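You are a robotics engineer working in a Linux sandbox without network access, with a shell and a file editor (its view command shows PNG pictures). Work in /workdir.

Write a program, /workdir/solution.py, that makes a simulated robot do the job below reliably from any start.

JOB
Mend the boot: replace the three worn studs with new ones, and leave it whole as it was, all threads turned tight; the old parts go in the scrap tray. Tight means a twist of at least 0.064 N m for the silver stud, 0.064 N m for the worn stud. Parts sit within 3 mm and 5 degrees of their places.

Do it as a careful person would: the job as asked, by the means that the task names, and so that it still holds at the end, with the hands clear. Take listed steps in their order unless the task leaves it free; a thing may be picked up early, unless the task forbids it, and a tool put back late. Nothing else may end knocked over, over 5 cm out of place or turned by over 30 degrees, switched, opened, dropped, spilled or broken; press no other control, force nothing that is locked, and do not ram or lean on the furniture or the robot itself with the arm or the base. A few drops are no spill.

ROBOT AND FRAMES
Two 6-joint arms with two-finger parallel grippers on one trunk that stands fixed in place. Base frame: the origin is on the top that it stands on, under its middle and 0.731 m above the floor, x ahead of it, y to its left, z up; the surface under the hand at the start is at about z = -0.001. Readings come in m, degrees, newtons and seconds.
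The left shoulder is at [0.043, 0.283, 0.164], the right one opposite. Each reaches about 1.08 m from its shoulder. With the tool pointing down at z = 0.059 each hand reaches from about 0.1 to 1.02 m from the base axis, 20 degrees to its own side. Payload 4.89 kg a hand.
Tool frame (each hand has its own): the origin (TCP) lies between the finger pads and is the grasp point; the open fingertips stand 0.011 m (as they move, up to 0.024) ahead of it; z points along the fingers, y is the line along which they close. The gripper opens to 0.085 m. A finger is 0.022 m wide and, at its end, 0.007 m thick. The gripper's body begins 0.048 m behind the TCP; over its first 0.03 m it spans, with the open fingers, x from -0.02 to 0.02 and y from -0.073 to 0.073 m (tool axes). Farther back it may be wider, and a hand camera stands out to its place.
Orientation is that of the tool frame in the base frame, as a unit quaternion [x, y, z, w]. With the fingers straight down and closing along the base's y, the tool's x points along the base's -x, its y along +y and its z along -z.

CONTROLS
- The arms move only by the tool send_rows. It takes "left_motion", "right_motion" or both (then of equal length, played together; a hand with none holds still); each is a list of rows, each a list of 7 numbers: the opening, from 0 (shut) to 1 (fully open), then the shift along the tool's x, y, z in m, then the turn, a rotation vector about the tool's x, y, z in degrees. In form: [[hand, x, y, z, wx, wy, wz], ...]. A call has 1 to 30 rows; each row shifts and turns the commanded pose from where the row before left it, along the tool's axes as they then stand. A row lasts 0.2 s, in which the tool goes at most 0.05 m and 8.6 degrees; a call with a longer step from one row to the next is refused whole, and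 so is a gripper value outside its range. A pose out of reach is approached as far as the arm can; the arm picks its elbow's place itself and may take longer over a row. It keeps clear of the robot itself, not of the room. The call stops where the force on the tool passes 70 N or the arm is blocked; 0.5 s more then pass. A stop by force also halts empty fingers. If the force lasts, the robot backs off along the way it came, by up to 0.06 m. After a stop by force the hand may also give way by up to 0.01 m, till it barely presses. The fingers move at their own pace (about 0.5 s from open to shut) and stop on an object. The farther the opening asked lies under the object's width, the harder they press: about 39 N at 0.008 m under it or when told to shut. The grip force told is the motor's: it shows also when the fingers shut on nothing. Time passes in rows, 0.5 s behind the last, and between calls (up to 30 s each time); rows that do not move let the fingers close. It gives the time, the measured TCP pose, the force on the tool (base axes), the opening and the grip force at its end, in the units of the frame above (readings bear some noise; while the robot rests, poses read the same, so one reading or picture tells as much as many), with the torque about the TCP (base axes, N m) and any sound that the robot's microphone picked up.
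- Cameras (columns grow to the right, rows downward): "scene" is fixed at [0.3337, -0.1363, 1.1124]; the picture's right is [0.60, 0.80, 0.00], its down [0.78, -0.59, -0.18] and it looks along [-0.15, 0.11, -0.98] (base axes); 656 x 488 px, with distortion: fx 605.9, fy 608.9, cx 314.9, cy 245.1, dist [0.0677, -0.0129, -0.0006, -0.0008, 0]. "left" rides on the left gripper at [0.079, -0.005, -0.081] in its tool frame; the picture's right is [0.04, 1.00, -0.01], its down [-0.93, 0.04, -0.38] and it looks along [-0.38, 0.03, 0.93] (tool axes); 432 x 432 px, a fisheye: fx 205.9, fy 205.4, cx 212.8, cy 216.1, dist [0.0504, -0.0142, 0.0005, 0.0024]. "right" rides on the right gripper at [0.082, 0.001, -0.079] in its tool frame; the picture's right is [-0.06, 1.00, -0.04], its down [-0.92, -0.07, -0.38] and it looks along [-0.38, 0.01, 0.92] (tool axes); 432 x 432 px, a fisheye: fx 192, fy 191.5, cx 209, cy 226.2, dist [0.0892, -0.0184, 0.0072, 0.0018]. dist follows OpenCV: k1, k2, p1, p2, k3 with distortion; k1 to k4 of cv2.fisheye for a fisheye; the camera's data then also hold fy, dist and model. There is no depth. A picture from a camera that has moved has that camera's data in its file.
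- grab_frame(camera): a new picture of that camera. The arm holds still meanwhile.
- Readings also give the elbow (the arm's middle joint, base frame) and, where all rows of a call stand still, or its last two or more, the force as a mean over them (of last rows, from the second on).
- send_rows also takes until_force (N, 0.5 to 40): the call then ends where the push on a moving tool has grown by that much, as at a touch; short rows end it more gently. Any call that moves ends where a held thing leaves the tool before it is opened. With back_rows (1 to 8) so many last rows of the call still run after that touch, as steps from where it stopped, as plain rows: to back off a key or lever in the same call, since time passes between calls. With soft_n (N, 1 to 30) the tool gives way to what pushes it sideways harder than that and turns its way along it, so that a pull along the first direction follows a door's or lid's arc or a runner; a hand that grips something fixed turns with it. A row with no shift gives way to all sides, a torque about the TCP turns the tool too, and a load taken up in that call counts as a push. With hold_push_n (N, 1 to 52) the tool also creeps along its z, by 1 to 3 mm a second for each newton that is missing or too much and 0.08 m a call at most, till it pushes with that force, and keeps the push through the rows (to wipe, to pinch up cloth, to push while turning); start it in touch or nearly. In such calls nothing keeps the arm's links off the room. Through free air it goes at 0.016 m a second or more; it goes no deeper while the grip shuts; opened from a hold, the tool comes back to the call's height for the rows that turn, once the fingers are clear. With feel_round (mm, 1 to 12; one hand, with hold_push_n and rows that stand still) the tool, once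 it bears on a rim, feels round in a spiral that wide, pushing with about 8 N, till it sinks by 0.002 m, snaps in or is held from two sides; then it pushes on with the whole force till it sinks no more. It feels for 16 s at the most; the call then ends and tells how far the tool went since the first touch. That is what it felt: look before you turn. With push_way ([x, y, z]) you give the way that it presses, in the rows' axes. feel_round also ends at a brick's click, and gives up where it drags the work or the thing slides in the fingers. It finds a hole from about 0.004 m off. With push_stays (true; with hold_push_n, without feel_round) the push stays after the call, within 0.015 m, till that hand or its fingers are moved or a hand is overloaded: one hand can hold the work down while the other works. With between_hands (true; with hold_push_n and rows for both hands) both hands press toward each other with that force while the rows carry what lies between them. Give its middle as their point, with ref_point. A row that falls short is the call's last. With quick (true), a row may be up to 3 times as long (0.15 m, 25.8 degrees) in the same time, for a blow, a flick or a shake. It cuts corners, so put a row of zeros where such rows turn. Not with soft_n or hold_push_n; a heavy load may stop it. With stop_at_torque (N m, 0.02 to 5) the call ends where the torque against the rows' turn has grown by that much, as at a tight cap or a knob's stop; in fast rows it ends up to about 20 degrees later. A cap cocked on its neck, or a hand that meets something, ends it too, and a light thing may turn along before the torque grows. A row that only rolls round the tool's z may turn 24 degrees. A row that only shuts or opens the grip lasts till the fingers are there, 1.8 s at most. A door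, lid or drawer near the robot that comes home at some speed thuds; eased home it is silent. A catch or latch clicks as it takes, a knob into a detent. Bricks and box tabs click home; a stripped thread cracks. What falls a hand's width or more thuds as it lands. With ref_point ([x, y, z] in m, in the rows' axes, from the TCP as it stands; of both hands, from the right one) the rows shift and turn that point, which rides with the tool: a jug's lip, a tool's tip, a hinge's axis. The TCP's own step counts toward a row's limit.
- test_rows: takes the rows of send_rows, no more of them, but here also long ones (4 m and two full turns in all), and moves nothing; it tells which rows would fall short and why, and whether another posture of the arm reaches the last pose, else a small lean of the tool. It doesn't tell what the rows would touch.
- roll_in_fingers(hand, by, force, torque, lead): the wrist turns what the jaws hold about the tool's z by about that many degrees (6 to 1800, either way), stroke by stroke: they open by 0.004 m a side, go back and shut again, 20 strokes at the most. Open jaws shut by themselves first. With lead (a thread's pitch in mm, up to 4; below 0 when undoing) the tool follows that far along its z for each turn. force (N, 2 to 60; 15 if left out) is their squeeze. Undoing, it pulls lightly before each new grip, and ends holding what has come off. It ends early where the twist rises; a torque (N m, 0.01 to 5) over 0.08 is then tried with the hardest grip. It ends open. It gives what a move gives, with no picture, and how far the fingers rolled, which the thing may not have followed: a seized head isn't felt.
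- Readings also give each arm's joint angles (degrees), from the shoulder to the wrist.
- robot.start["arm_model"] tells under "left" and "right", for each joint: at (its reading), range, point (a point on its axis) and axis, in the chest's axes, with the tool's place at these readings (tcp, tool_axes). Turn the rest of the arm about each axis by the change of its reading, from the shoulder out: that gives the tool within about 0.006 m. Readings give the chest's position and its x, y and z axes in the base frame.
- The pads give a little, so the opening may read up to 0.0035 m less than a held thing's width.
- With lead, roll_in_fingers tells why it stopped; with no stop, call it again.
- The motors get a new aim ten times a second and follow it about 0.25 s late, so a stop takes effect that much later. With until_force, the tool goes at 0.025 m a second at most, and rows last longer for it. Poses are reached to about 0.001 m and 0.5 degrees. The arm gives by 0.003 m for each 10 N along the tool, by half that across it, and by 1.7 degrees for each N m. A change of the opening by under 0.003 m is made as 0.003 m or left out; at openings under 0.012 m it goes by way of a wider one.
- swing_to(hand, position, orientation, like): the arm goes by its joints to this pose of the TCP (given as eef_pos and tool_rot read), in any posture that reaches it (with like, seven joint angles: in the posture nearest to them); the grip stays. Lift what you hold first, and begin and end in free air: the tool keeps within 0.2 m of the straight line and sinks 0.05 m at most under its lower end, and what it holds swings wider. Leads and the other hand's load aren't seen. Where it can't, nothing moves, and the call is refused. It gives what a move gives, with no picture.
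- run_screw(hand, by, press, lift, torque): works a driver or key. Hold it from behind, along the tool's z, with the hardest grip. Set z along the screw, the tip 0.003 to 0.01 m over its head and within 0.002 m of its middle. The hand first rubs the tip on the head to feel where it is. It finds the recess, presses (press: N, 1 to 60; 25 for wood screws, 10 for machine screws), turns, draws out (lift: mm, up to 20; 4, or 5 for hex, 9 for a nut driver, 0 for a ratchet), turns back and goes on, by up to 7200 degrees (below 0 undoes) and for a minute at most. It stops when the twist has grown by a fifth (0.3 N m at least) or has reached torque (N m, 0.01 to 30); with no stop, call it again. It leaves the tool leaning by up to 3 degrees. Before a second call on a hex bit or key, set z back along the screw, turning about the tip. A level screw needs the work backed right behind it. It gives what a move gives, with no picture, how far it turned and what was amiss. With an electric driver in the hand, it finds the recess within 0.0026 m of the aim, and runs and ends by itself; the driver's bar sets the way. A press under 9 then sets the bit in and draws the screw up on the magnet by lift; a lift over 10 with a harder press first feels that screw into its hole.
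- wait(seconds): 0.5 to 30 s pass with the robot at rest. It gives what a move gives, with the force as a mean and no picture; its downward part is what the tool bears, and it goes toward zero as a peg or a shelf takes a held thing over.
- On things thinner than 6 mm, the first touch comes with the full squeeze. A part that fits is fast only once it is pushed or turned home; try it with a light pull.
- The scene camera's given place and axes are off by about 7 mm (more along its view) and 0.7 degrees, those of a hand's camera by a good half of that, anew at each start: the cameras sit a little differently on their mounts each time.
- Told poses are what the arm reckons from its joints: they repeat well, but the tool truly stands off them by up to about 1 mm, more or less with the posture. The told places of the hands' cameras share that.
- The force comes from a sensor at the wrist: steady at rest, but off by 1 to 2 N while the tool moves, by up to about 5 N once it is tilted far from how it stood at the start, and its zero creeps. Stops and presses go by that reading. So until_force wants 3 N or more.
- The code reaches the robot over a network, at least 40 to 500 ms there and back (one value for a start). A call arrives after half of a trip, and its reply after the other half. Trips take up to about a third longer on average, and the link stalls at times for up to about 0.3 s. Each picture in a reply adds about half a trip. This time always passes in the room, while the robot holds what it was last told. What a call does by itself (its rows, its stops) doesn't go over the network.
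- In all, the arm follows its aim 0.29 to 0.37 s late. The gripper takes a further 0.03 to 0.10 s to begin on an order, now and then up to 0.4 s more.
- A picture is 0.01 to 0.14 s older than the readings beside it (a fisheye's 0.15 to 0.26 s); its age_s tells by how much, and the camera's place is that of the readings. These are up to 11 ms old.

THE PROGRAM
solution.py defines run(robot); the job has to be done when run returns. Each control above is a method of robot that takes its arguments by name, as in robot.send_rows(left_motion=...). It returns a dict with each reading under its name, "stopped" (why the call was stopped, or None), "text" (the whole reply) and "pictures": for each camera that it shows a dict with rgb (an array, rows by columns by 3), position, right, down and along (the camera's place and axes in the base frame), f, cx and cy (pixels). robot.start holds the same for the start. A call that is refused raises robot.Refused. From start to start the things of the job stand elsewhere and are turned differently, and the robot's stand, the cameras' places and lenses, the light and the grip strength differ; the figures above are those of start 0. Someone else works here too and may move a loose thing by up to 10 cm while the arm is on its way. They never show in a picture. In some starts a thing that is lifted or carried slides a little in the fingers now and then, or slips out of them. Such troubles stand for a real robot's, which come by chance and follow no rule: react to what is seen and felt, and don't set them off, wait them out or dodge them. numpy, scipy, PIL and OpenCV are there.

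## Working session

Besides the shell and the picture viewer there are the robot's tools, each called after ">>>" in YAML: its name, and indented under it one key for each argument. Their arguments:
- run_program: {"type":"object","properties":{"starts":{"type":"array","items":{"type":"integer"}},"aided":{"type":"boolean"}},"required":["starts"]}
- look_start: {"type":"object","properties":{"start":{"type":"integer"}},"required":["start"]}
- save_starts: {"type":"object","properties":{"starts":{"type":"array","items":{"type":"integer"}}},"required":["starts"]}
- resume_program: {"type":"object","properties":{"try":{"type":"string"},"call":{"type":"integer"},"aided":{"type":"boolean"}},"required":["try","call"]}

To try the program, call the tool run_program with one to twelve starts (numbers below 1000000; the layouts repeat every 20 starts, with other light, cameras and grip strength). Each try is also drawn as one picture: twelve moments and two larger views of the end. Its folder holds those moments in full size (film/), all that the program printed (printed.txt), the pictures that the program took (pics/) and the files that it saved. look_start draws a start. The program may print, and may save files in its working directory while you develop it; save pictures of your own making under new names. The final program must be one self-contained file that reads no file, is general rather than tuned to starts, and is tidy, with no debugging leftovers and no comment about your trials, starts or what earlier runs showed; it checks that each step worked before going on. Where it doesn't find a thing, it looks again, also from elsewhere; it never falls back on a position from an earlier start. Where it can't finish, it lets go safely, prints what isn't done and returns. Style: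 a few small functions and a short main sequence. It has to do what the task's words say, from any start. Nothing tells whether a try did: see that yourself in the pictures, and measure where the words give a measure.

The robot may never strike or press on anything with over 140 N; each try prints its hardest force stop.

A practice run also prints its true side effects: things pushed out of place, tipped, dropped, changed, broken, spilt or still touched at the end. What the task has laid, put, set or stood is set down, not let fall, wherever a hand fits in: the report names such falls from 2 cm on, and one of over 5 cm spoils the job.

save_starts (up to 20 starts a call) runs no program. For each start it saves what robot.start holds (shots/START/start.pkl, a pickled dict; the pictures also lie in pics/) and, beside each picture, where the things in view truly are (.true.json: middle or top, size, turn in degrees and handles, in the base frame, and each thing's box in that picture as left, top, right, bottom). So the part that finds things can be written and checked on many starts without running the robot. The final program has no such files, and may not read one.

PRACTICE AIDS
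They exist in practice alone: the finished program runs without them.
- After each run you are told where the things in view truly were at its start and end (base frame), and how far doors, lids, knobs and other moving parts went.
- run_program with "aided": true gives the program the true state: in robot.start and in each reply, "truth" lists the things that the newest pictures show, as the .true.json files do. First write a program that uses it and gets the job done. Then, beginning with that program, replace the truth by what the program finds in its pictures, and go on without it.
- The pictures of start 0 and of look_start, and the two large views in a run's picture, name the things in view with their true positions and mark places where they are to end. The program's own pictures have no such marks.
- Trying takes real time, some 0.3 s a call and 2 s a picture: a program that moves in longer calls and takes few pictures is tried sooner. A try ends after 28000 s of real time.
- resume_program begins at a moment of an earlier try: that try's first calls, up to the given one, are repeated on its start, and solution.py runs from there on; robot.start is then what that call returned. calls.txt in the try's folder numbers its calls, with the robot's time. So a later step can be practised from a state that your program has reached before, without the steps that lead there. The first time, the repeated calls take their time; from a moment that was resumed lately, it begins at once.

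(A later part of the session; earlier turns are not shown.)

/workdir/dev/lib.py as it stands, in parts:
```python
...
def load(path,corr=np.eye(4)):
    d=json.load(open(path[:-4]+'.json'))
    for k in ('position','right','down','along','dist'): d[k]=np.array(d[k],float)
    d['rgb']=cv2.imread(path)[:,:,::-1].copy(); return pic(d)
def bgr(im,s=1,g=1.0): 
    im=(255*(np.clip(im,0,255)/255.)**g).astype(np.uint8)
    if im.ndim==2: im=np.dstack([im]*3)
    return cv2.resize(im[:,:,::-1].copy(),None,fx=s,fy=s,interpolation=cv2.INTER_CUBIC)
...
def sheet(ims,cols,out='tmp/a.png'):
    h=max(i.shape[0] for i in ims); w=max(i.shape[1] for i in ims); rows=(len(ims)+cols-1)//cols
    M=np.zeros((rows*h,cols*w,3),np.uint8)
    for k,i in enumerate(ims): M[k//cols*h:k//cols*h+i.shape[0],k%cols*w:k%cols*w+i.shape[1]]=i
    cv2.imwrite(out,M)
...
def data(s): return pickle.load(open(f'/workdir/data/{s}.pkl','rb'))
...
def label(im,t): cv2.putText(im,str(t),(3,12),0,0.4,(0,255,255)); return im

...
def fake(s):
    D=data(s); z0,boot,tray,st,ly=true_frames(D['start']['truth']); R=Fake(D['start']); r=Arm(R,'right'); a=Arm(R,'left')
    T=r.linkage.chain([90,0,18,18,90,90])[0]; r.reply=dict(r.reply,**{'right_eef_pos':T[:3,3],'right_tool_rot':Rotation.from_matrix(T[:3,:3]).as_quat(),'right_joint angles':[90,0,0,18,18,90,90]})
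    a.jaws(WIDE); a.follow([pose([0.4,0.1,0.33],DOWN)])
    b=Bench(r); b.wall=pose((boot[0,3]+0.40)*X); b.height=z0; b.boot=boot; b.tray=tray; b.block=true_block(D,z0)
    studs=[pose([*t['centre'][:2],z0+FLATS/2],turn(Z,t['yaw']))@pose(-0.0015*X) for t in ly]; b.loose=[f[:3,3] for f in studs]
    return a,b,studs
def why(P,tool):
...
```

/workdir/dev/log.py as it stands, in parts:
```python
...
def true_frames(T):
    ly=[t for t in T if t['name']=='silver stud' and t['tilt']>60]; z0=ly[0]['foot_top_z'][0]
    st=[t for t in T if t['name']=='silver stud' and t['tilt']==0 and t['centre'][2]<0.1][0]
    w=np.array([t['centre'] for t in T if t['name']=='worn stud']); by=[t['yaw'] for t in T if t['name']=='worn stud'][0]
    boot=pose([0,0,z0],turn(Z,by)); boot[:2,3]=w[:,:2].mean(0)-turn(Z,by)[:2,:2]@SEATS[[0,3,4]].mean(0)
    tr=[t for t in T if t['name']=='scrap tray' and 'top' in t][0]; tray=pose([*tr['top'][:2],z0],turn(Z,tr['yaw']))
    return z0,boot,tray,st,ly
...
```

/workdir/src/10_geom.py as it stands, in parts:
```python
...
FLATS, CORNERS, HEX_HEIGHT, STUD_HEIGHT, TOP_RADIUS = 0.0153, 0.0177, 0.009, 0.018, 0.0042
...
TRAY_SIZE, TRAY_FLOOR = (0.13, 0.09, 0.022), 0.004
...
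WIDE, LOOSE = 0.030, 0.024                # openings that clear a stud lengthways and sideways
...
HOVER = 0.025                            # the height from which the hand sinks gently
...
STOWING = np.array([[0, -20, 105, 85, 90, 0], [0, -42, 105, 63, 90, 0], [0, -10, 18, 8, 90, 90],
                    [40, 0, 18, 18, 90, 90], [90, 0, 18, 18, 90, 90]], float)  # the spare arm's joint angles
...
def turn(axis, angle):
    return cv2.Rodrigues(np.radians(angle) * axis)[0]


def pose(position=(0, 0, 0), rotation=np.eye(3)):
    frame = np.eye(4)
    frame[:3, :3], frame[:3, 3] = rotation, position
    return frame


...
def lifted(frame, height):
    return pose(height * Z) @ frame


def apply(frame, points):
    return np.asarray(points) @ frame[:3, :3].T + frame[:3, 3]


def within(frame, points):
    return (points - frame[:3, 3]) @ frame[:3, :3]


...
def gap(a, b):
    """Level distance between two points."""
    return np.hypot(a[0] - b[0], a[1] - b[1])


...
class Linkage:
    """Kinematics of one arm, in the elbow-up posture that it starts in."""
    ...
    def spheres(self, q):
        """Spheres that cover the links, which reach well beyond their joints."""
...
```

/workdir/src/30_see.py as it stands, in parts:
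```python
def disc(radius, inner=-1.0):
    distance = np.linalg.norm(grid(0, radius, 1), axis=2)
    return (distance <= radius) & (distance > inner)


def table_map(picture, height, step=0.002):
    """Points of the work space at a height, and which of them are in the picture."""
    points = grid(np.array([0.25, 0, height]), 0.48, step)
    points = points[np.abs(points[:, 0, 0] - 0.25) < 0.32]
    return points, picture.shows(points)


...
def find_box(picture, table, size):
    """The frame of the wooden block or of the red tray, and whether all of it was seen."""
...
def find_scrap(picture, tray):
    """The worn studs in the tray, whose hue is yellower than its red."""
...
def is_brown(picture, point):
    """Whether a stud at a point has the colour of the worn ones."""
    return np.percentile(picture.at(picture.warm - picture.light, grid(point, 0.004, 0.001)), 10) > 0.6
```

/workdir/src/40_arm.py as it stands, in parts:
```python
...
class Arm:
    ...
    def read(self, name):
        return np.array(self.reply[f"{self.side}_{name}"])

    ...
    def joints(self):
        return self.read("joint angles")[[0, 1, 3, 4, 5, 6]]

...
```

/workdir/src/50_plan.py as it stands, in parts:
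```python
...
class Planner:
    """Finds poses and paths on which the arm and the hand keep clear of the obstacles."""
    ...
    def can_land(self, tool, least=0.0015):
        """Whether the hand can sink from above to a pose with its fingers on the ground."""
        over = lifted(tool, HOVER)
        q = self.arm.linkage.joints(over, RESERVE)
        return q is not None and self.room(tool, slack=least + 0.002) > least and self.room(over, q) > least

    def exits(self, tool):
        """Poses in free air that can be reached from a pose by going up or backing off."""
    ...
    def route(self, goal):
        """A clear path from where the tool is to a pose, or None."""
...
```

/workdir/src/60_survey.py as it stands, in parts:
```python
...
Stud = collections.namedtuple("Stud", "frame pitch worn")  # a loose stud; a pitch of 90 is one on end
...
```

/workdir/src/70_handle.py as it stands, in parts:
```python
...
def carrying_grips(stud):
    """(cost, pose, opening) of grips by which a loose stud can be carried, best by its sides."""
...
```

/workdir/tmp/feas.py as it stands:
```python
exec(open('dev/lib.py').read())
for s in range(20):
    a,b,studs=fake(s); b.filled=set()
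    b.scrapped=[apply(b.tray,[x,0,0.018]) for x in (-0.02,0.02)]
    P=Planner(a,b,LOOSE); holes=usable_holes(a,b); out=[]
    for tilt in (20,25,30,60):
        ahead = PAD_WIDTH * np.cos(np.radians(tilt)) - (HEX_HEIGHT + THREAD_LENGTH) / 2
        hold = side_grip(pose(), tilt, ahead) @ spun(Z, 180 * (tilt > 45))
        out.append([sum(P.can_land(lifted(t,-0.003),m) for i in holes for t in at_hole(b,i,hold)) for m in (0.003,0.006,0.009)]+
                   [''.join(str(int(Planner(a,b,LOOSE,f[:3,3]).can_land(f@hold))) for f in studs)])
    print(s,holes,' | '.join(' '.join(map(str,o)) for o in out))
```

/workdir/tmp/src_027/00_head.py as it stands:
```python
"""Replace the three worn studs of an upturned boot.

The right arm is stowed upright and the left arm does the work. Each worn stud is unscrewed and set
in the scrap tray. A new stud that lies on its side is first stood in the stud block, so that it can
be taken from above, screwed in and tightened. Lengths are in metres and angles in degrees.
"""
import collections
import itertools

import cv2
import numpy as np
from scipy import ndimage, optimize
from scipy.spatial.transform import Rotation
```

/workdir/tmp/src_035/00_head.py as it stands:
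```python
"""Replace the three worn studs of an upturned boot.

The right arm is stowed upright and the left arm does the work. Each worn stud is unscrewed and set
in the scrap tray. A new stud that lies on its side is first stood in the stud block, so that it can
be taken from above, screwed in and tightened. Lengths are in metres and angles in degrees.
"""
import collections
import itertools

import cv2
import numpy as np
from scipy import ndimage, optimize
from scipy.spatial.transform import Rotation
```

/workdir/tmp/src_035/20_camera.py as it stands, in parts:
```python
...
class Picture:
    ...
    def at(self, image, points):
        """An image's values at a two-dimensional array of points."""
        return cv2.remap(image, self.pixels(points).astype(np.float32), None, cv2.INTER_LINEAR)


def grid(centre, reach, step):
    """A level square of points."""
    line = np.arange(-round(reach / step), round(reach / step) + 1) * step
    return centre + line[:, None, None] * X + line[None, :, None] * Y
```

View /workdir/runs/042_start223/film.png

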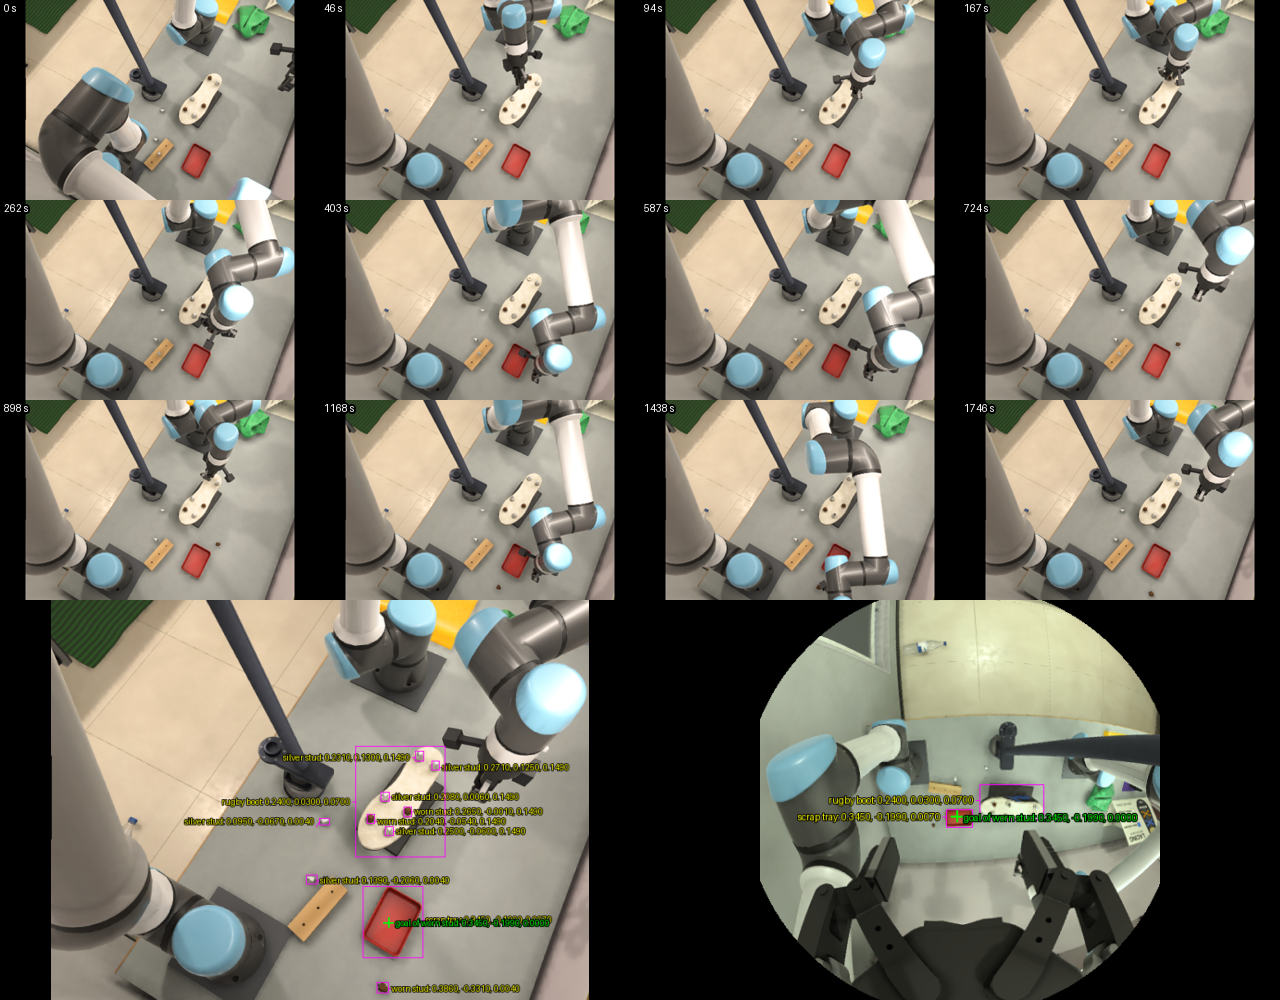

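```bash
cd /workdir && cat > tmp/t1.py <<'EOF'
exec(open('dev/lib.py').read())
F=sorted(glob.glob('runs/042_start223/pics/*_left.png'),key=lambda f:int(f.split('/')[-1].split('_')[0]))
ims=[]
for f in F[:75]:
    p=load(f)
    if gap(p.eye,[0.345,-0.199])<0.08:
        fr,whole=find_box(p,-0.004,TRAY_SIZE)
        points, seen = table_map(p, -0.004 + 0.6 * TRAY_SIZE[2])
        warm, yellow = (cv2.blur(p.at(image, points), (3, 3)) for image in (p.warm, p.yellow))
        mask = ndimage.binary_opening(seen & (warm > 0.3) & ((yellow > 0.33 * warm) == False), disc(2.5))
        print(f.split('/')[-1],p.eye,None if fr is None else fr[:3,3],whole)
        if len(ims)<16: ims+=[label(bgr(p.rgb,0.9),f.split('/')[-1]),bgr(np.uint8(mask)*200+np.uint8(seen)*50,0.8)]
sheet(ims,4)
EOF
python3 tmp/t1.py
```

```text
100_left.png [ 0.3381 -0.1865  0.176 ] [ 0.3446 -0.1938 -0.004 ] False
105_left.png [ 0.3436 -0.1934  0.3566] [ 0.34  -0.196 -0.004] True
110_left.png [ 0.3405 -0.1956  0.197 ] [ 0.342 -0.191 -0.004] True
193_left.png [ 0.3397 -0.1963  0.1756] [ 0.341 -0.199 -0.004] False
197_left.png [ 0.34   -0.1993  0.3556] [ 0.34  -0.2   -0.004] True
202_left.png [ 0.3388 -0.2007  0.1953] [ 0.336 -0.2   -0.004] False
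206_left.png [ 0.3361 -0.2006  0.3551] [ 0.34  -0.2   -0.004] True
211_left.png [ 0.339  -0.2004  0.1959] [ 0.3369 -0.199  -0.004 ] False
256_left.png [ 0.3439 -0.1946  0.1747] [ 0.348 -0.193 -0.004] False
260_left.png [ 0.3481 -0.1946  0.3548] [ 0.342 -0.194 -0.004] True
264_left.png [ 0.343  -0.1937  0.1948] [ 0.348 -0.194 -0.004] False
269_left.png [ 0.3485 -0.1932  0.3546] [ 0.342 -0.194 -0.004] True
273_left.png [ 0.3428 -0.1932  0.1949] [ 0.348 -0.193 -0.004] False
312_left.png [ 0.3429 -0.1928  0.1747] [ 0.348 -0.193 -0.004] False
316_left.png [ 0.3486 -0.1932  0.3549] [ 0.342 -0.198 -0.004] True
320_left.png [ 0.3428 -0.1988  0.1948] [ 0.348 -0.194 -0.004] False
325_left.png [ 0.3481 -0.1932  0.3547] [ 0.342 -0.194 -0.004] True
329_left.png [ 0.3428 -0.193   0.1944] [ 0.348 -0.19  -0.004] True
368_left.png [ 0.343  -0.193   0.1745] [ 0.348 -0.193 -0.004] False
372_left.png [ 0.3491 -0.1932  0.3547] [ 0.342 -0.194 -0.004] True
376_left.png [ 0.343  -0.1948  0.1949] [ 0.348 -0.194 -0.004] False
380_left.png [ 0.348  -0.1931  0.3549] [ 0.342 -0.194 -0.004] True
384_left.png [ 0.3424 -0.193   0.195 ] [ 0.348 -0.194 -0.004] False
```

View /workdir/tmp/a.png

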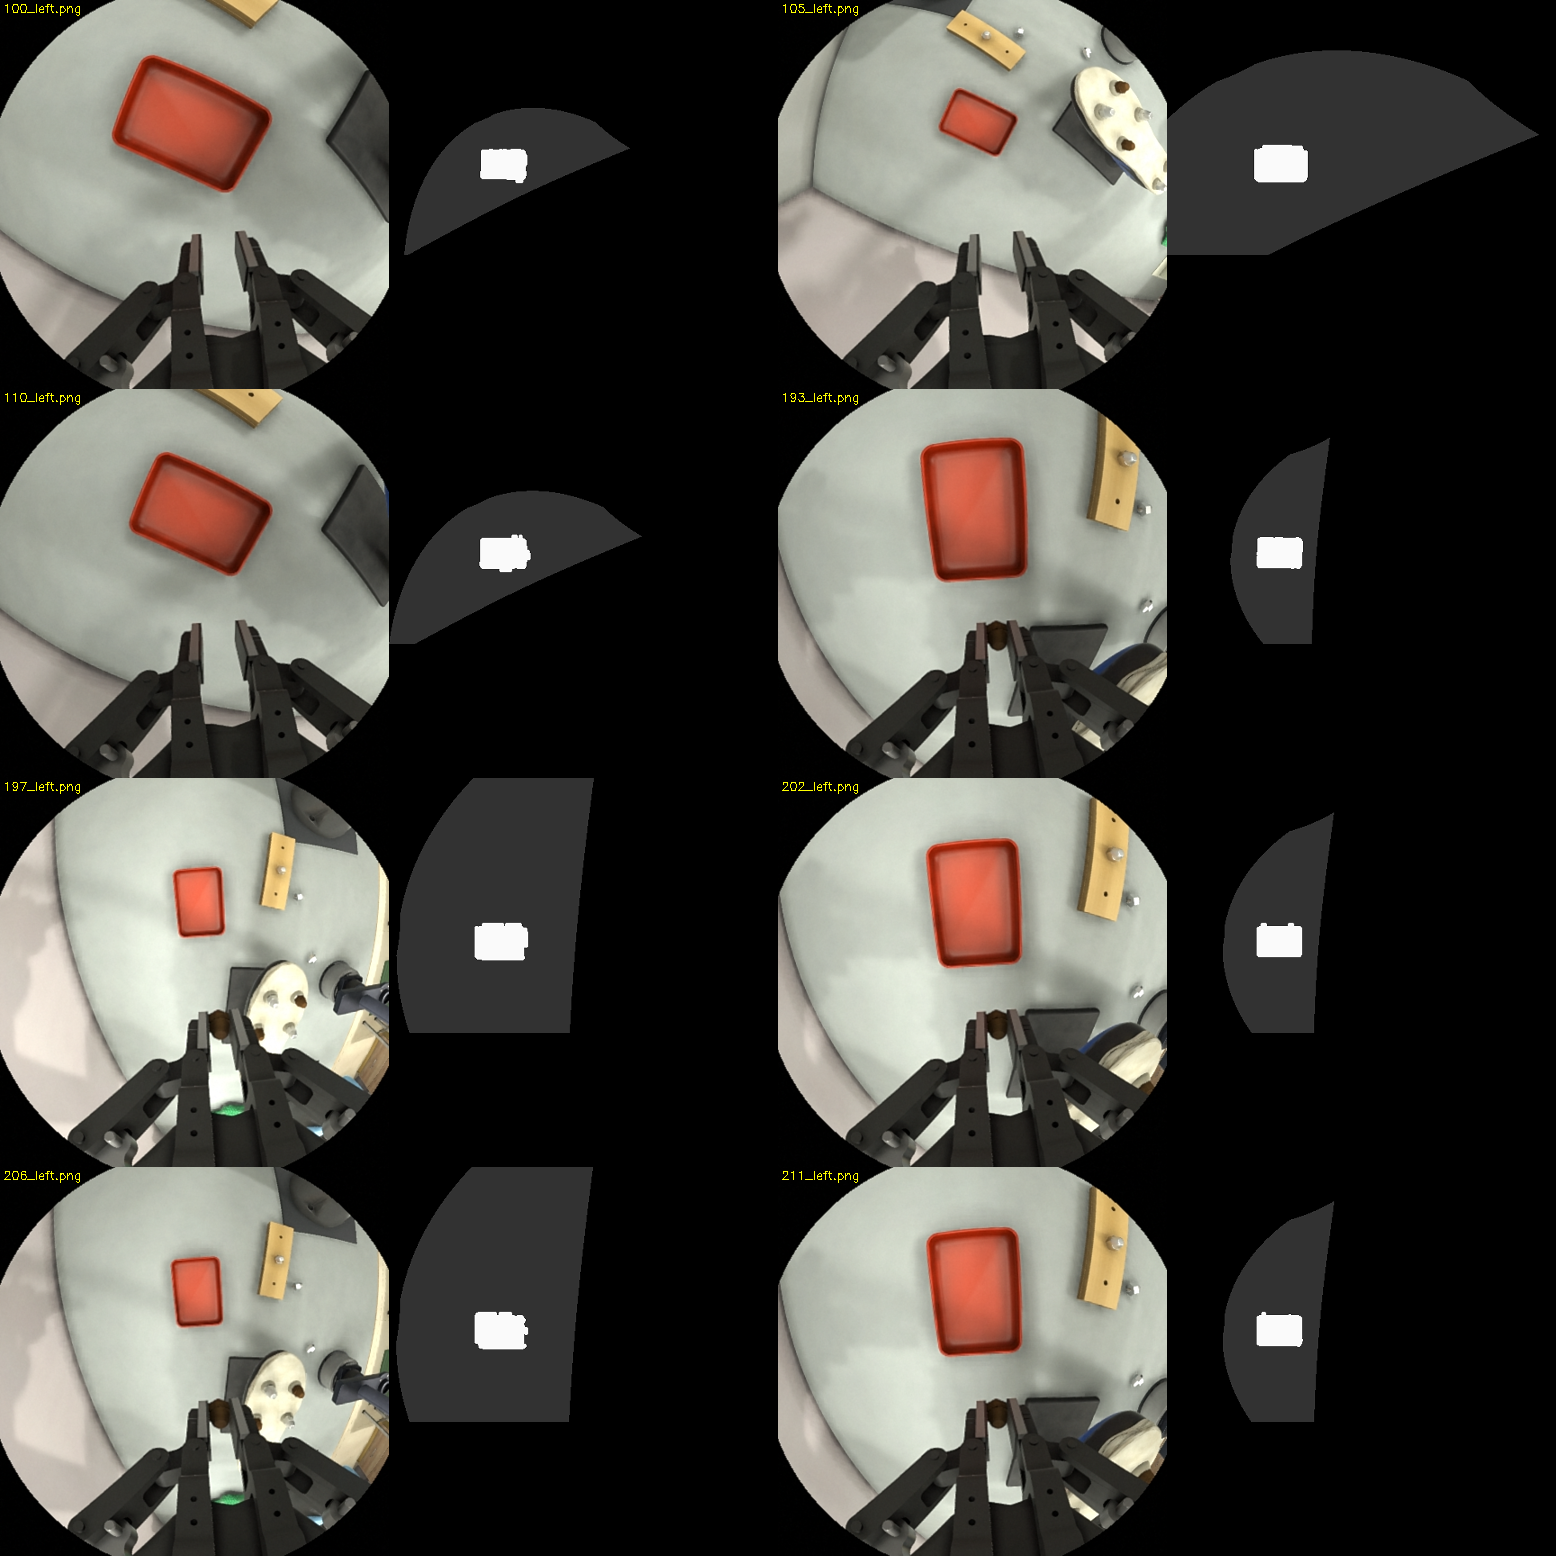

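```bash
cd /workdir && cat > tmp/t2.py <<'EOF'
exec(open('dev/lib.py').read())
F=sorted(glob.glob('runs/042_start212/pics/*_left.png'),key=lambda f:int(f.split('/')[-1].split('_')[0]))
ims=[]
for f in F:
    d=json.load(open(f[:-4]+'.json'))
    if gap(d['position'],[0.331,-0.2])<0.015 and d['position'][2]<0.21:
        p=load(f)
        tray,whole=find_box(p,-0.006,TRAY_SIZE)
        points = grid(apply(tray, (TRAY_FLOOR + HEX_HEIGHT) * Z), 0.08, 0.001)
        inside = np.all(2 * np.abs(within(tray, points)[..., :2]) < np.subtract(TRAY_SIZE[:2], 0.016), axis=2)
        warm, yellow = (cv2.GaussianBlur(p.at(image, points), (0, 0), 3) for image in (p.warm, p.yellow))
        hue = yellow / np.maximum(warm, 0.3)
        hue = inside * (hue - np.median(hue[inside]))
        m=(hue == ndimage.maximum_filter(hue, 21)) & (hue > 0.12)
        print(f.split('/')[-1],whole,len(find_scrap(p,tray)),hue[m].round(2),[is_brown(p,q) for q in points[m]])
        ims+=[label(bgr(p.at(p.rgb,points),1.6),f.split('/')[-1])]
sheet(ims[:24],6)
EOF
python3 tmp/t2.py | sed 's/np.//g'
```

```text
103_left.png True 0 [] []
187_left.png True 0 [] []
377_left.png True 1 [0.52] [True_]
561_left.png True 2 [0.52 0.52] [True_, True_]
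700_left.png True 2 [0.5  0.52] [True_, True_]
921_left.png True 2 [0.49 0.52] [True_, True_]
1172_left.png True 2 [0.49 0.51] [True_, True_]
1406_left.png True 2 [0.49 0.51] [True_, True_]
1687_left.png True 2 [0.49 0.52] [True_, True_]
1927_left.png True 2 [0.49 0.52] [True_, True_]
2168_left.png True 2 [0.48 0.52] [True_, True_]
2427_left.png True 2 [0.49 0.52] [True_, True_]
2552_left.png True 2 [0.54 0.56] [True_, True_]
2665_left.png True 2 [0.49 0.52] [True_, True_]
2877_left.png True 2 [0.5  0.52] [True_, True_]
3154_left.png True 2 [0.5  0.52] [True_, True_]
3361_left.png True 2 [0.5  0.52] [True_, True_]
3568_left.png True 2 [0.5  0.52] [True_, True_]
3790_left.png True 2 [0.49 0.52] [True_, True_]
4017_left.png True 2 [0.5  0.52] [True_, True_]
4244_left.png True 2 [0.5  0.52] [True_, True_]
4479_left.png True 2 [0.51 0.52] [True_, True_]
4702_left.png True 2 [0.5  0.52] [True_, True_]
4952_left.png True 2 [0.5  0.51] [True_, True_]
```

View /workdir/tmp/a.png

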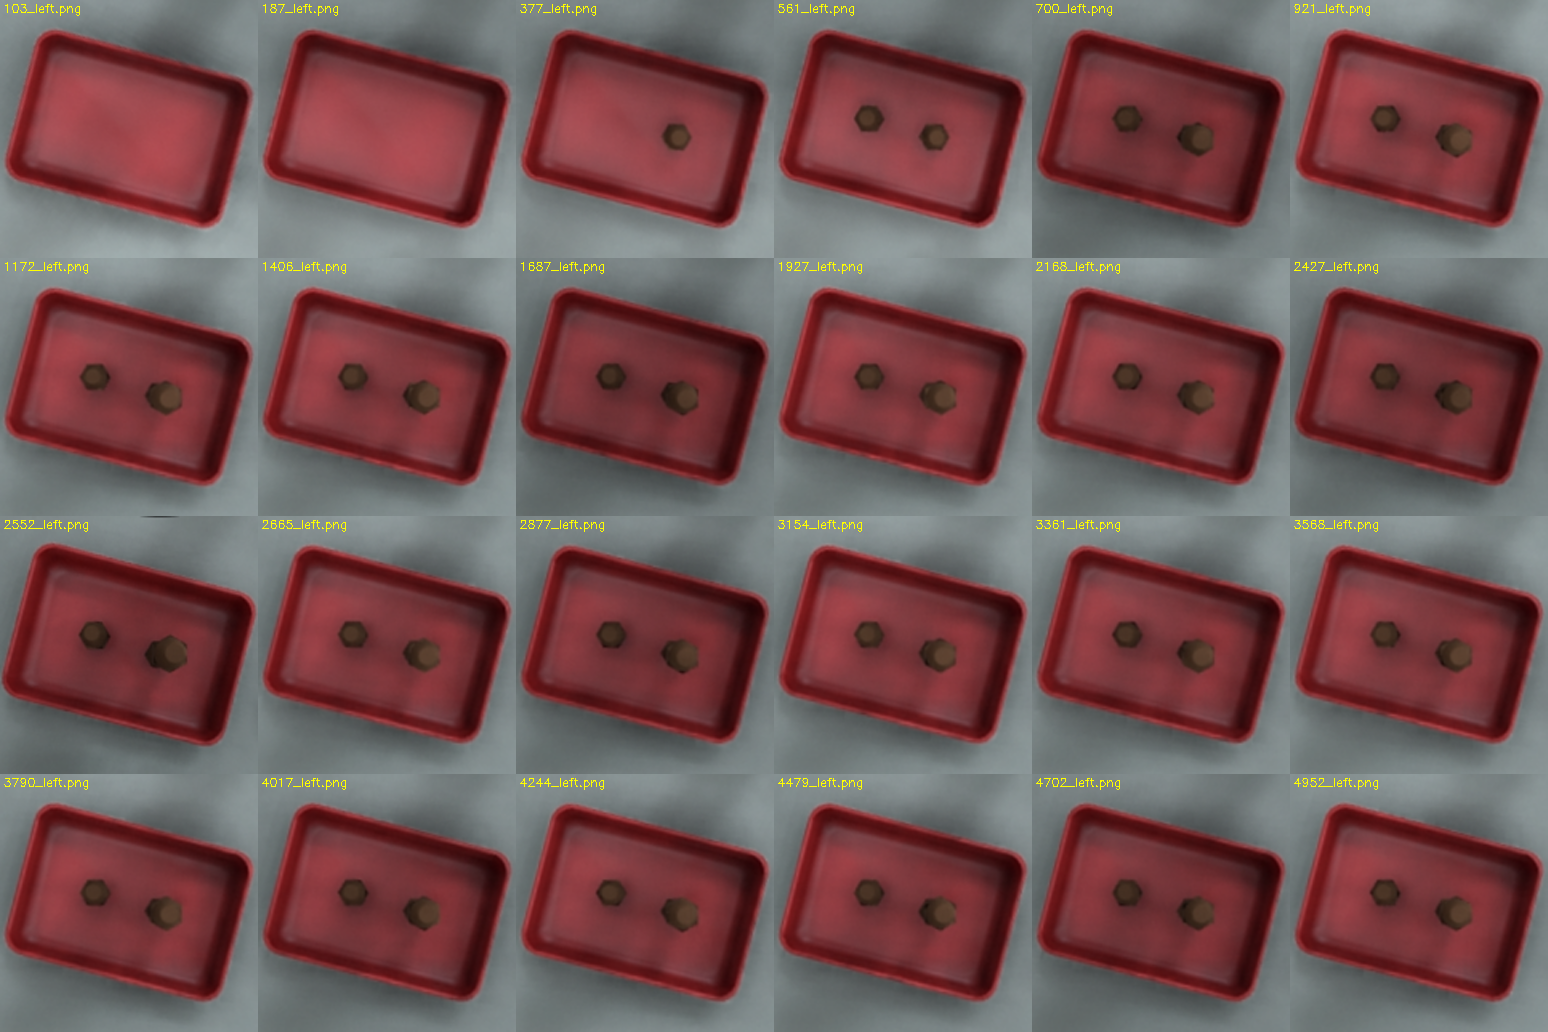

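View /workdir/runs/042_start217/film.png

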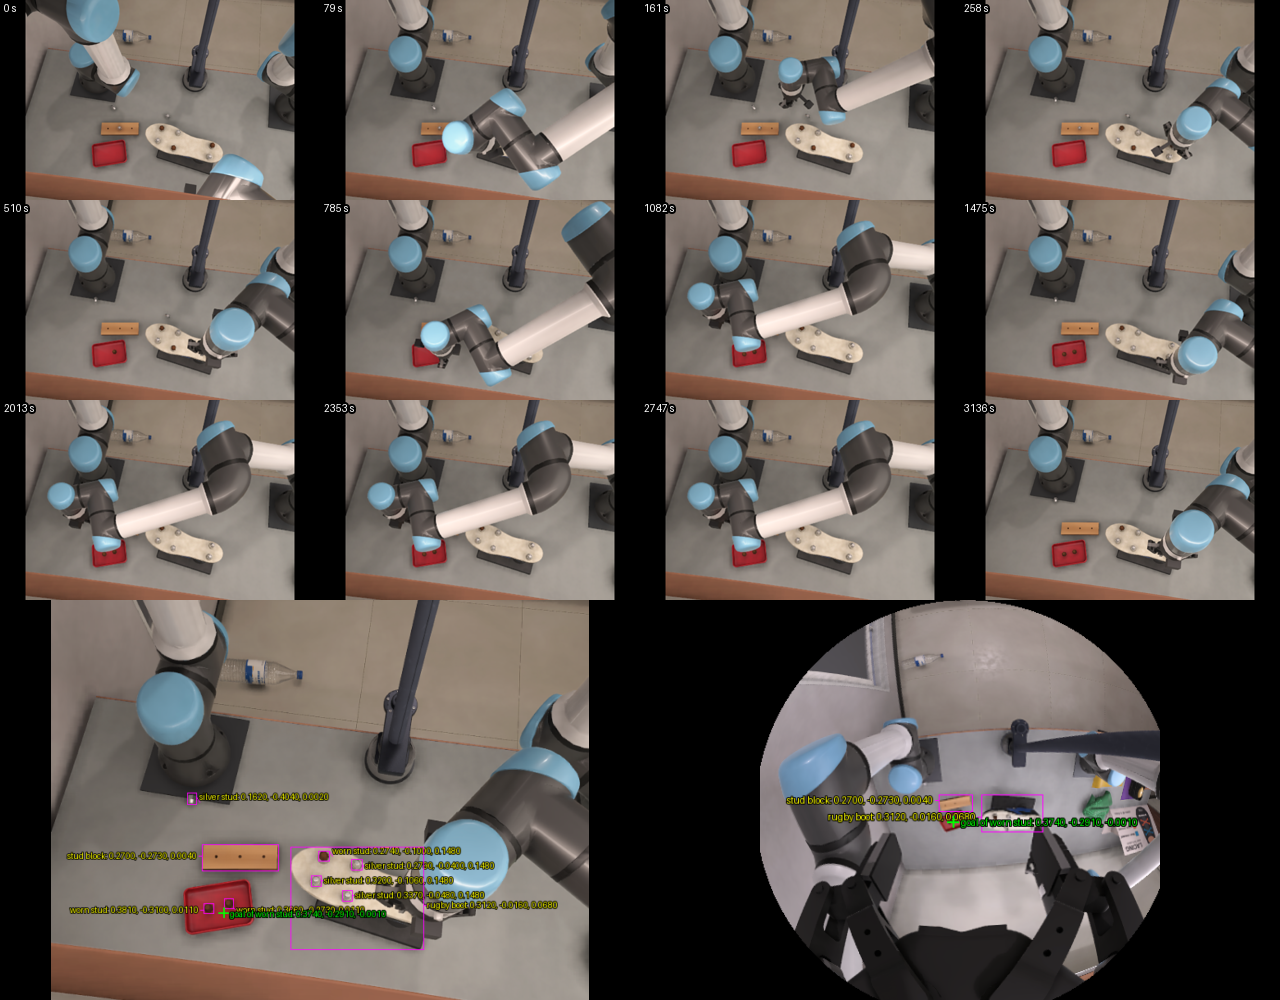

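```bash
cd /workdir && cat dev/feas.py; cat > tmp/t3.py <<'EOF'
exec(open('dev/lib.py').read())
a,b,studs=fake(17)
F=pose([0.162,-0.404,b.height+FLATS/2],turn(Z,10)); b.loose=[F[:3,3]]; b.filled=set()
st=Stud(F,0,False)
P={o:Planner(a,b,o,F[:3,3]) for o in (LOOSE,WIDE)}
G=carrying_grips(st)
ok=[(c,t,o) for c,t,o in G if P[o].can_land(t)]
print(len(G),len(ok))
for c,t,o in sorted(ok,key=first)[:40]:
    ex=P[o].exits(lifted(t,HOVER))
    print(round(c,2),t[:3,2].round(2),o,a.linkage.joints(t).round(),len(ex),ex and ex[-1][:3,3],P[o].route(lifted(t,HOVER)) is not None, why(P[o],lifted(t,HOVER)))
print(collections.Counter(why(P[o],lifted(t,0.004)).split(' ',1)[-1] for c,t,o in G).most_common(12))
print(b.spare.linkage.spheres(STOWING[-1])[:9])
EOF
python3 tmp/t3.py; grep -c test_rows runs/042_start217/calls.txt; tail -110 runs/042_start217/calls.txt | awk '{print $4}' | uniq -c | tail -12
```

```text
exec(open('src/00_head.py').read()); exec(open('src/10_geom.py').read())
import pickle,json
np.set_printoptions(precision=3,suppress=True,linewidth=200)
for i in range(20):
    s=pickle.load(open(f'shots/{i}/start.pkl','rb'))
    L=Linkage(s,'left'); R=Linkage(s,'right')
    tool=pose(s['left_eef_pos'],Rotation.from_quat(s['left_tool_rot']).as_matrix())
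    if i==0:
        print(L.__dict__); print(L.joints(tool),s['left_joint angles']); print(L.chain(L.joints(tool))[0]-tool)
        t=pose([0.2503,-0.1906,0.0797],turn(Z,0)@DOWN); print(R.joints(t))
    p=s['pictures']['left']; cam=np.linalg.inv(tool)@pose(p['position'],np.array([p['right'],p['down'],p['along']]).T)
    H=hand_spheres(0.028,cam)
    T=[]
    for c in ('scene','left','right'): T+=json.load(open(f'shots/{i}/pics/000_{c}.true.json'))['things']
    sc=json.load(open(f'shots/{i}/pics/000_scene.true.json'))['things']
    ly=[t for t in sc if t['name']=='silver stud' and t['tilt']==90]; z0=ly[0]['foot_top_z'][0]
    st=[t for t in sc if t['name']=='silver stud' and t['tilt']==0 and t['centre'][2]<0.1][0]
    w=np.array([t['centre'] for t in sc if t['name']=='worn stud']); by=[t['yaw'] for t in sc if t['name']=='worn stud'][0]
    boot=pose([0,0,z0],turn(Z,by)); boot[:2,3]=w[:,:2].mean(0)-turn(Z,by)[:2,:2]@SEATS[[0,3,4]].mean(0)
    tr=[t for t in T if t['name']=='scrap tray' and 'top' in t][0]; tray=pose([*tr['top'][:2],z0],turn(Z,tr['yaw']))
    I=pose()
    fixed=[box(boot,(-0.142,-0.05,0.06),(0.142,0.05,0.166)),box(boot,(-0.142,-0.045,0.0),(0.0,0.045,0.1)),box(boot,(-0.11,-0.06,0),(0.11,0.06,0.015)),
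      box(tray,(-0.065,-0.045,0),(0.065,0.045,0.022)),box(I,(-0.07,-0.055,-0.02),(0.05,0.055,0.06)),box(I,(-0.11,-0.03,0.0),(0.085,0.03,0.13)),box(pose([0,0,0.12],turn(Y,-14)),(-0.025,-0.025,0),(0.025,0.025,0.9)),
      box(I,(0.6,-1,0),(1,1,1)),box(I,(-1,-1,0),(1,-0.5,1))]
    for a in (0,30,60): fixed.append(box(pose([0.06,-0.42,0],turn(Z,a)),(-0.055,-0.055,0),(0.055,0.055,0.24)))
    fixed+= [box(I,(-0.15,-0.49,0.09),(0.06,-0.35,0.7)),box(I,(-0.15,-0.49,0.5),(0.12,-0.33,1.2))]
    table=[box(I,(-1,-1,z0-1),(1,1,z0))]
    def room(tool):
        q=L.joints(tool)
        if q is None: return -99
        h=np.column_stack([apply(tool,H[:,:3]),H[:,3]])
        a=L.spheres(q)
        return round(1000*min(clearance(np.vstack([h,a]),fixed).min(),clearance(np.vstack([h[14:],a]),table).min()))
    print('start',i,'cam',cam[:3,3])
    for t in ly:
        out=[]
        for d in (t['yaw'],t['yaw']+180):
            out.append([room(pose([*t['centre'][:2],z0+0.001],turn(Z,d+180)@DOWN@turn(Y,-al))@pose([-0.011*np.sign(al),0,-FINGERTIP])) for al in (25,30,35,-50,0)])
        print('   lying',t['centre'],t['yaw'],out)
    for al in (25,30):
        print('   place',al,[room(pose([*st['centre'][:2],z0+0.029],turn(Z,az)@DOWN@turn(Y,90-al))@pose([0,0,-FINGERTIP])) for az in range(-60,181,20)])
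    print('   spin',min(room(L.chain([*L.joints(pose([*st['centre'][:2],z0+0.041],turn(Z,-60)@DOWN))[:5],r])[0]) for r in range(-170,171,20)),[min(room(L.chain([*L.joints(pose([*p[:2],z0+0.21],turn(Z,-60)@DOWN))[:5],r])[0]) for r in range(-170,171,20)) for p in w])
360 17
1.38 [-0.25 -0.04 -0.97] 0.024 [  69.   56.   55.  108.   75. -101.] 6 [ 0.1648 -0.4035  0.2857] True 6mm hand[-0.05 -0.02 -0.09] vs [0.066 0.066 0.151]
1.75 [-0.49 -0.09 -0.87] 0.024 [  65.   58.   54.  103.   61. -107.] 9 [ 0.1679 -0.403   0.286 ] True 21mm hand[-0.01 -0.02  0.02] vs [0.078 0.078 0.078]
2.12 [-0.7  -0.12 -0.71] 0.024 [  61.   61.   51.   95.   48. -115.] 9 [ 0.1708 -0.4024  0.2845] True 22mm hand[-0.01 -0.02  0.02] vs [0.078 0.078 0.078]
2.12 [-0.7  -0.12 -0.71] 0.024 [61. 61. 51. 95. 48. 65.] 9 [ 0.1708 -0.4024  0.2845] True 22mm hand[0.01 0.02 0.02] vs [0.078 0.078 0.078]
2.38 [-0.81 -0.14 -0.57] 0.024 [60. 64. 48. 86. 40. 57.] 9 [ 0.1727 -0.4021  0.2826] True 23mm hand[0.01 0.02 0.02] vs [0.078 0.078 0.078]
2.62 [-0.89 -0.16 -0.42] 0.024 [58. 69. 42. 72. 33. 46.] 8 [ 0.1764 -0.4015  0.25  ] True 18mm hand[-0.05  0.02 -0.09] vs [0.075 0.025 0.009]
2.88 [-0.23 -0.11 -0.97] 0.024 [ 69.  54.  60. 115.  75. -86.] 7 [ 0.1646 -0.4028  0.3157] True 2mm hand[-0.05 -0.02 -0.09] vs [0.066 0.066 0.151]
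2.88 [-0.15 -0.21 -0.97] 0.03 [ 70.  51.  68. 128.  78. -54.] 5 [ 0.1649 -0.4026  0.3457] True 2mm hand[-0.05 -0.02 -0.09] vs [0.066 0.066 0.151]
2.88 [-0.21  0.15 -0.97] 0.03 [  71.   64.   37.   89.   81. -145.] 0 [] False -3mm link25 vs [1.   0.25 0.5 ]
2.88 [-0.26  0.02 -0.97] 0.024 [  69.   59.   49.  101.   76. -116.] 5 [ 0.1648 -0.4042  0.2557] True 2mm hand[-0.05  0.02 -0.09] vs [0.066 0.066 0.151]
3.25 [-0.45 -0.21 -0.87] 0.024 [ 65.  54.  64. 118.  60. -90.] 11 [ 0.1674 -0.4015  0.346 ] True 17mm hand[-0.01 -0.02  0.02] vs [0.078 0.078 0.078]
3.25 [-0.38 -0.32 -0.87] 0.03 [ 65.  51.  72. 132.  61. -73.] 10 [ 0.1667 -0.4003  0.346 ] True 13mm hand[-0.01 -0.02  0.02] vs [0.078 0.078 0.078]
3.25 [-0.5   0.04 -0.87] 0.024 [  66.   63.   41.   89.   64. -123.] 14 [ 0.168  -0.4045  0.196 ] True 17mm hand[-0.01  0.02  0.02] vs [0.078 0.078 0.078]
3.62 [-0.7   0.06 -0.71] 0.024 [63. 71. 29. 72. 53. 48.] 8 [ 0.1709 -0.4048  0.1345] True 17mm hand[ 0.   -0.05 -0.07] vs [1.   0.25 0.5 ]
3.62 [-0.64 -0.3  -0.71] 0.024 [ 61.  55.  67. 118.  45.  84.] 11 [ 0.1701 -0.4002  0.3445] True 18mm hand[0.01 0.02 0.02] vs [0.078 0.078 0.078]
3.62 [-0.7   0.06 -0.71] 0.024 [  63.   71.   29.   72.   53. -132.] 8 [ 0.1709 -0.4048  0.1345] True 17mm hand[ 0.    0.05 -0.07] vs [1.   0.25 0.5 ]
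3.88 [-0.74 -0.35 -0.57] 0.024 [ 59.  57.  67. 115.  36.  79.] 11 [ 0.1719 -0.3994  0.3426] True 20mm hand[0.01 0.02 0.02] vs [0.078 0.078 0.078]
[('ik', 119), ('hand[ 0.09 -0.   -0.1 ] vs [0.066 0.066 0.151]', 46), ('hand[ 0.   -0.05 -0.07] vs [0.066 0.066 0.151]', 37), ('hand[ 0.    0.05 -0.07] vs [0.066 0.066 0.151]', 37), ('hand[-0.05 -0.02 -0.09] vs [0.066 0.066 0.151]', 21), ('hand[-0.05  0.02 -0.09] vs [0.066 0.066 0.151]', 15), ('hand[ 0.    0.   -0.16] vs [0.066 0.066 0.151]', 12), ('link5 vs [0.025 0.025 0.525]', 12), ('link16 vs [0.031 0.032 0.025]', 8), ('hand[ 0.01 -0.02  0.02] vs [1.    1.    0.498]', 7), ('link25 vs [1.   0.25 0.5 ]', 7), ('link25 vs [0.085 0.085 0.085]', 6)]
[[-0.0739 -0.4201  0.1641  0.085 ]
 [-0.0739 -0.4201  0.2491  0.085 ]
 [-0.0739 -0.4201  0.3341  0.085 ]
 [-0.0739 -0.4201  0.4191  0.085 ]
 [-0.0739 -0.4201  0.5041  0.085 ]
 [-0.0739 -0.4201  0.5892  0.085 ]
 [ 0.0601 -0.4201  0.5892  0.08  ]
 [ 0.0601 -0.4201  0.5892  0.066 ]
 [ 0.0601 -0.4056  0.6339  0.066 ]]
721
      1 wait
      1 grab_frame
      1 test_rows
      1 send_rows
      1 wait
      1 grab_frame
      2 test_rows
      1 send_rows
     15 test_rows
      3 send_rows
      1 test_rows
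      1 send_rows
```

```bash
cd /workdir && awk '{if($4=="test_rows"){n++; if(n==1)s=$0}else{if(n>5)print s, n; n=0}}' runs/042_start217/calls.txt | head -5; cat dev/e1.py dev/e2.py dev/e3.py | head -60; grep -rh "short" runs/*/log.txt runs/*/printed.txt 2>/dev/null | sed 's/[0-9.-]\+/N/g' | cut -c1-330 | sort | uniq -c | sort -rn | head -12
python3 - <<'EOF'
exec(open('dev/lib.py').read())
for s in range(20):
    D=data(s); z0,boot,tray,st,ly=true_frames(D['start']['truth']); R=Linkage(D['start'],'right')
    print(s,R.base[:2],[(t['centre'][:2],round(gap(t['centre'],R.base),3),round(gap(t['centre'],[-0.015,0]),3)) for t in ly])
EOF
```

```text
235 510.3 s test_rows 15
455 972.0 s test_rows 15
546 1091.8 s test_rows 15
637 1210.9 s test_rows 15
728 1330.9 s test_rows 15
WRAP=False
def run(robot):
    print([brief(t) for t in robot.grab_frame(camera='left')['truth'] if t['name']=='silver stud' and t['tilt']>30])
def run(robot):
    robot=Logged(robot,False)
    r=Arm(robot,'right'); a=Arm(robot,'left')
    a.jaws(LOOSE); a.follow([pose([0.4,max(a.tool[1,3],0.1),0.33],DOWN)])
    stow(r); a.follow([pose([0.35,-0.1,0.3],DOWN)]); b=Bench(r); rng=np.random.default_rng(0); H=hand_spheres(LOOSE,a.camera.mount); out=[]; t0=time.time()
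    Os=[Obstacles([bx]) for bx in b.fixed]
    while len(out)<400:
        g=pose([rng.uniform(0.03,0.3),rng.uniform(-0.4,0.25),0.004],turn(Z,rng.uniform(0,360)))@side_grip(pose(),rng.choice([0,15,30,30,60]),0.01)
        q=a.linkage.joints(g)
        if q is None or abs(q[4]-90)>65 or not -25<q[3]<165: continue
        S=np.vstack([np.c_[apply(g,H[:,:3]),H[:,3]],a.linkage.spheres(q)]); D=np.array([O.distance(S[:,:3])-S[:,3] for O in Os])
        if not -0.005<D.min()<0.05: continue
        up=lifted(g,0.2); qu=a.linkage.joints(up)
        if qu is None: continue
        path=[a.linkage.chain(x)[0] for x in np.linspace(a.joints,qu,5)[1:]]+[g]; rows=[]; here=a.aim
        for T in path:
            m=np.linalg.inv(here)@T; rows.append(a.row(m[:3,3],Rotation.from_matrix(m[:3,:3]).as_rotvec(degrees=True))); here=T
        rep=robot.r.test_rows(left_motion=rows); out.append((g,q,D,rep['text']))
        if len(out)<4: print({k:v for k,v in rep.items() if k!='truth'})
    pickle.dump(out,open('t.pkl','wb')); print(time.time()-t0, robot.wait(seconds=0.5)['clock'])
def run(robot):
    robot=Logged(robot,False); tofile()
    z0,boot,tray,st,ly=true_frames(robot.truth)
    r=Arm(robot,'right'); a=Arm(robot,'left')
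    a.jaws(WIDE); a.follow([pose([0.4,max(a.tool[1,3],0.1),0.33],DOWN)])
    stow(r); b=Bench(r)
    survey(a,b); worn=calibrate(a,b); print(worn,'boot err',(b.boot-boot)[:3,3]); b.filled={1}
    pt=lambda t:np.array([*t['centre'][:2],b.height+FLATS/2])
    b.loose=[pt(t) for t in ly]
    def out(stud):
        for cost, grip, opening in sorted(carrying_grips(stud), key=lambda grip: grip[0]):
            if Planner(a, b, opening, stud[:3, 3]).can_land(grip):
                hold = pick_lying(a, b, stud, [(cost, grip)], opening)
                if hold is not None: break
        place=Planner(a,b,WIDE).hover([(0,pose([0.45,-0.02,b.height+FLATS/2],turn(Z,y))@hold) for y in (90,80,100)])
        a.lower(place,0.005); b.loose.append((place@np.linalg.inv(hold))[:3,3]); withdraw(a)
    out(examine(a,b,max(b.loose,key=lambda p:p[0])))
    rng=np.random.default_rng(int(z0*1e4+boot[0,3]*1e5)%1000)
    V=list(itertools.product((20,25,30,60),(0,0.0012),'ABC')); rng.shuffle(V)
    for tilt,off,how in V:
        stud=examine(a,b,b.loose[-1])
        if stud is None: print('lost'); break
        ahead = PAD_WIDTH * np.cos(np.radians(tilt)) - 0.0075
        g=stud@pose(off*Y)@side_grip(pose(), tilt, ahead) @ spun(Z, 180 * (tilt > 45))
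        a.send(a.jaws(LOOSE)); P=Planner(a,b,LOOSE,stud[:3,3])
        if P.hover([(0,g)]) is None: print('skip',tilt); out(stud); continue
        h=a.lower(g,0.004); W=[]
        for steps in {'A':[(0.0201,0.0163,0.0125)],'B':[(0.0135,)],'C':[(0.0195,),(0.0163,),(0.013,)]}[how]:
            a.send([r for o in steps for r in a.jaws(o)]+a.rest()); W.append(a.width)
        a.send(a.rows_through([lifted(g,0.012)],0.01)); ok=a.holding
        print('RES',tilt,off,how,'%.1f'%(h*1000),W,a.width,a.read('finger_force'),ok)
        if ok: a.lower(g,0.003)
        withdraw(a)
        if not ok:
            view(a,b,stud[:3,3],0.25); b.forget(stud[:3,3]); t=near(robot,stud[:3,3]); print('flung',within(stud,pt(t))); b.loose.append(pt(t))
    print('real',time.time()-robot.t0)
     17   #N t=N/N lN  p=[N, N, N] F=[N, N, N] Tz=N w=N gf=N jN=N >> left hand out of reach, approached as far as the arm can: row N (row N: joint N at its end (N is at the shoulder); short by N m and N degrees)
      1   #N t=N/N lN {'until_force': N} p=[N, N, N] F=[N, N, N] Tz=N w=N gf=N jN=N >> left hand out of reach, approached as far as the arm can: row N (row N: the arm would meet the robot's body; short by N m and N degrees)
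0 [ 0.0599 -0.4199] [([0.16, -0.243], np.float64(0.203), np.float64(0.299)), ([0.154, -0.125], np.float64(0.31), np.float64(0.21))]
1 [ 0.0599 -0.4201] [([0.133, -0.222], np.float64(0.211), np.float64(0.267)), ([0.176, -0.339], np.float64(0.142), np.float64(0.389))]
2 [ 0.0599 -0.4202] [([0.137, -0.179], np.float64(0.253), np.float64(0.235)), ([0.257, -0.276], np.float64(0.244), np.float64(0.388))]
3 [ 0.0599 -0.4201] [([0.095, -0.067], np.float64(0.355), np.float64(0.129)), ([0.139, -0.206], np.float64(0.228), np.float64(0.257))]
4 [ 0.0601 -0.4199] [([0.165, -0.347], np.float64(0.128), np.float64(0.391)), ([0.192, -0.195], np.float64(0.261), np.float64(0.284))]
5 [ 0.0598 -0.4199] [([0.18, -0.328], np.float64(0.151), np.float64(0.382)), ([0.164, -0.291], np.float64(0.166), np.float64(0.342))]
6 [ 0.0598 -0.4201] [([0.119, -0.007], np.float64(0.417), np.float64(0.134)), ([0.123, -0.243], np.float64(0.188), np.float64(0.279))]
7 [ 0.0599 -0.4199] [([0.157, 0.053], np.float64(0.483), np.float64(0.18)), ([0.154, -0.283], np.float64(0.166), np.float64(0.33))]
8 [ 0.0602 -0.42  ] [([0.127, -0.061], np.float64(0.365), np.float64(0.155)), ([0.184, -0.296], np.float64(0.175), np.float64(0.357))]
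9 [ 0.0599 -0.42  ] [([0.229, -0.339], np.float64(0.187), np.float64(0.418)), ([0.183, -0.177], np.float64(0.272), np.float64(0.266))]
10 [ 0.06   -0.4198] [([0.085, -0.153], np.float64(0.268), np.float64(0.183)), ([0.084, -0.113], np.float64(0.308), np.float64(0.15))]
11 [ 0.0601 -0.42  ] [([0.181, -0.111], np.float64(0.332), np.float64(0.225)), ([0.136, -0.231], np.float64(0.204), np.float64(0.276))]
12 [ 0.0601 -0.42  ] [([0.141, -0.17], np.float64(0.263), np.float64(0.231)), ([0.225, -0.193], np.float64(0.281), np.float64(0.308))]
13 [ 0.0598 -0.4201] [([0.157, 0.048], np.float64(0.478), np.float64(0.179)), ([0.123, -0.226], np.float64(0.204), np.float64(0.265))]
14 [ 0.0599 -0.4198] [([0.38, 0.001], np.float64(0.529), np.float64(0.395)), ([0.132, 0.046], np.float64(0.471), np.float64(0.154))]
15 [ 0.0602 -0.42  ] [([0.043, -0.253], np.float64(0.168), np.float64(0.26)), ([0.088, -0.238], np.float64(0.184), np.float64(0.259))]
16 [ 0.0599 -0.4199] [([0.401, -0.128], np.float64(0.449), np.float64(0.435)), ([0.174, -0.117], np.float64(0.324), np.float64(0.222))]
17 [ 0.0601 -0.4201] [([0.184, -0.322], np.float64(0.158), np.float64(0.379)), ([0.183, -0.091], np.float64(0.351), np.float64(0.218))]
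18 [ 0.06   -0.4201] [([0.204, -0.312], np.float64(0.18), np.float64(0.381)), ([0.133, 0.029], np.float64(0.455), np.float64(0.151))]
19 [ 0.0601 -0.42  ] [([0.247, -0.3], np.float64(0.222), np.float64(0.398)), ([0.144, -0.201], np.float64(0.235), np.float64(0.256))]
```

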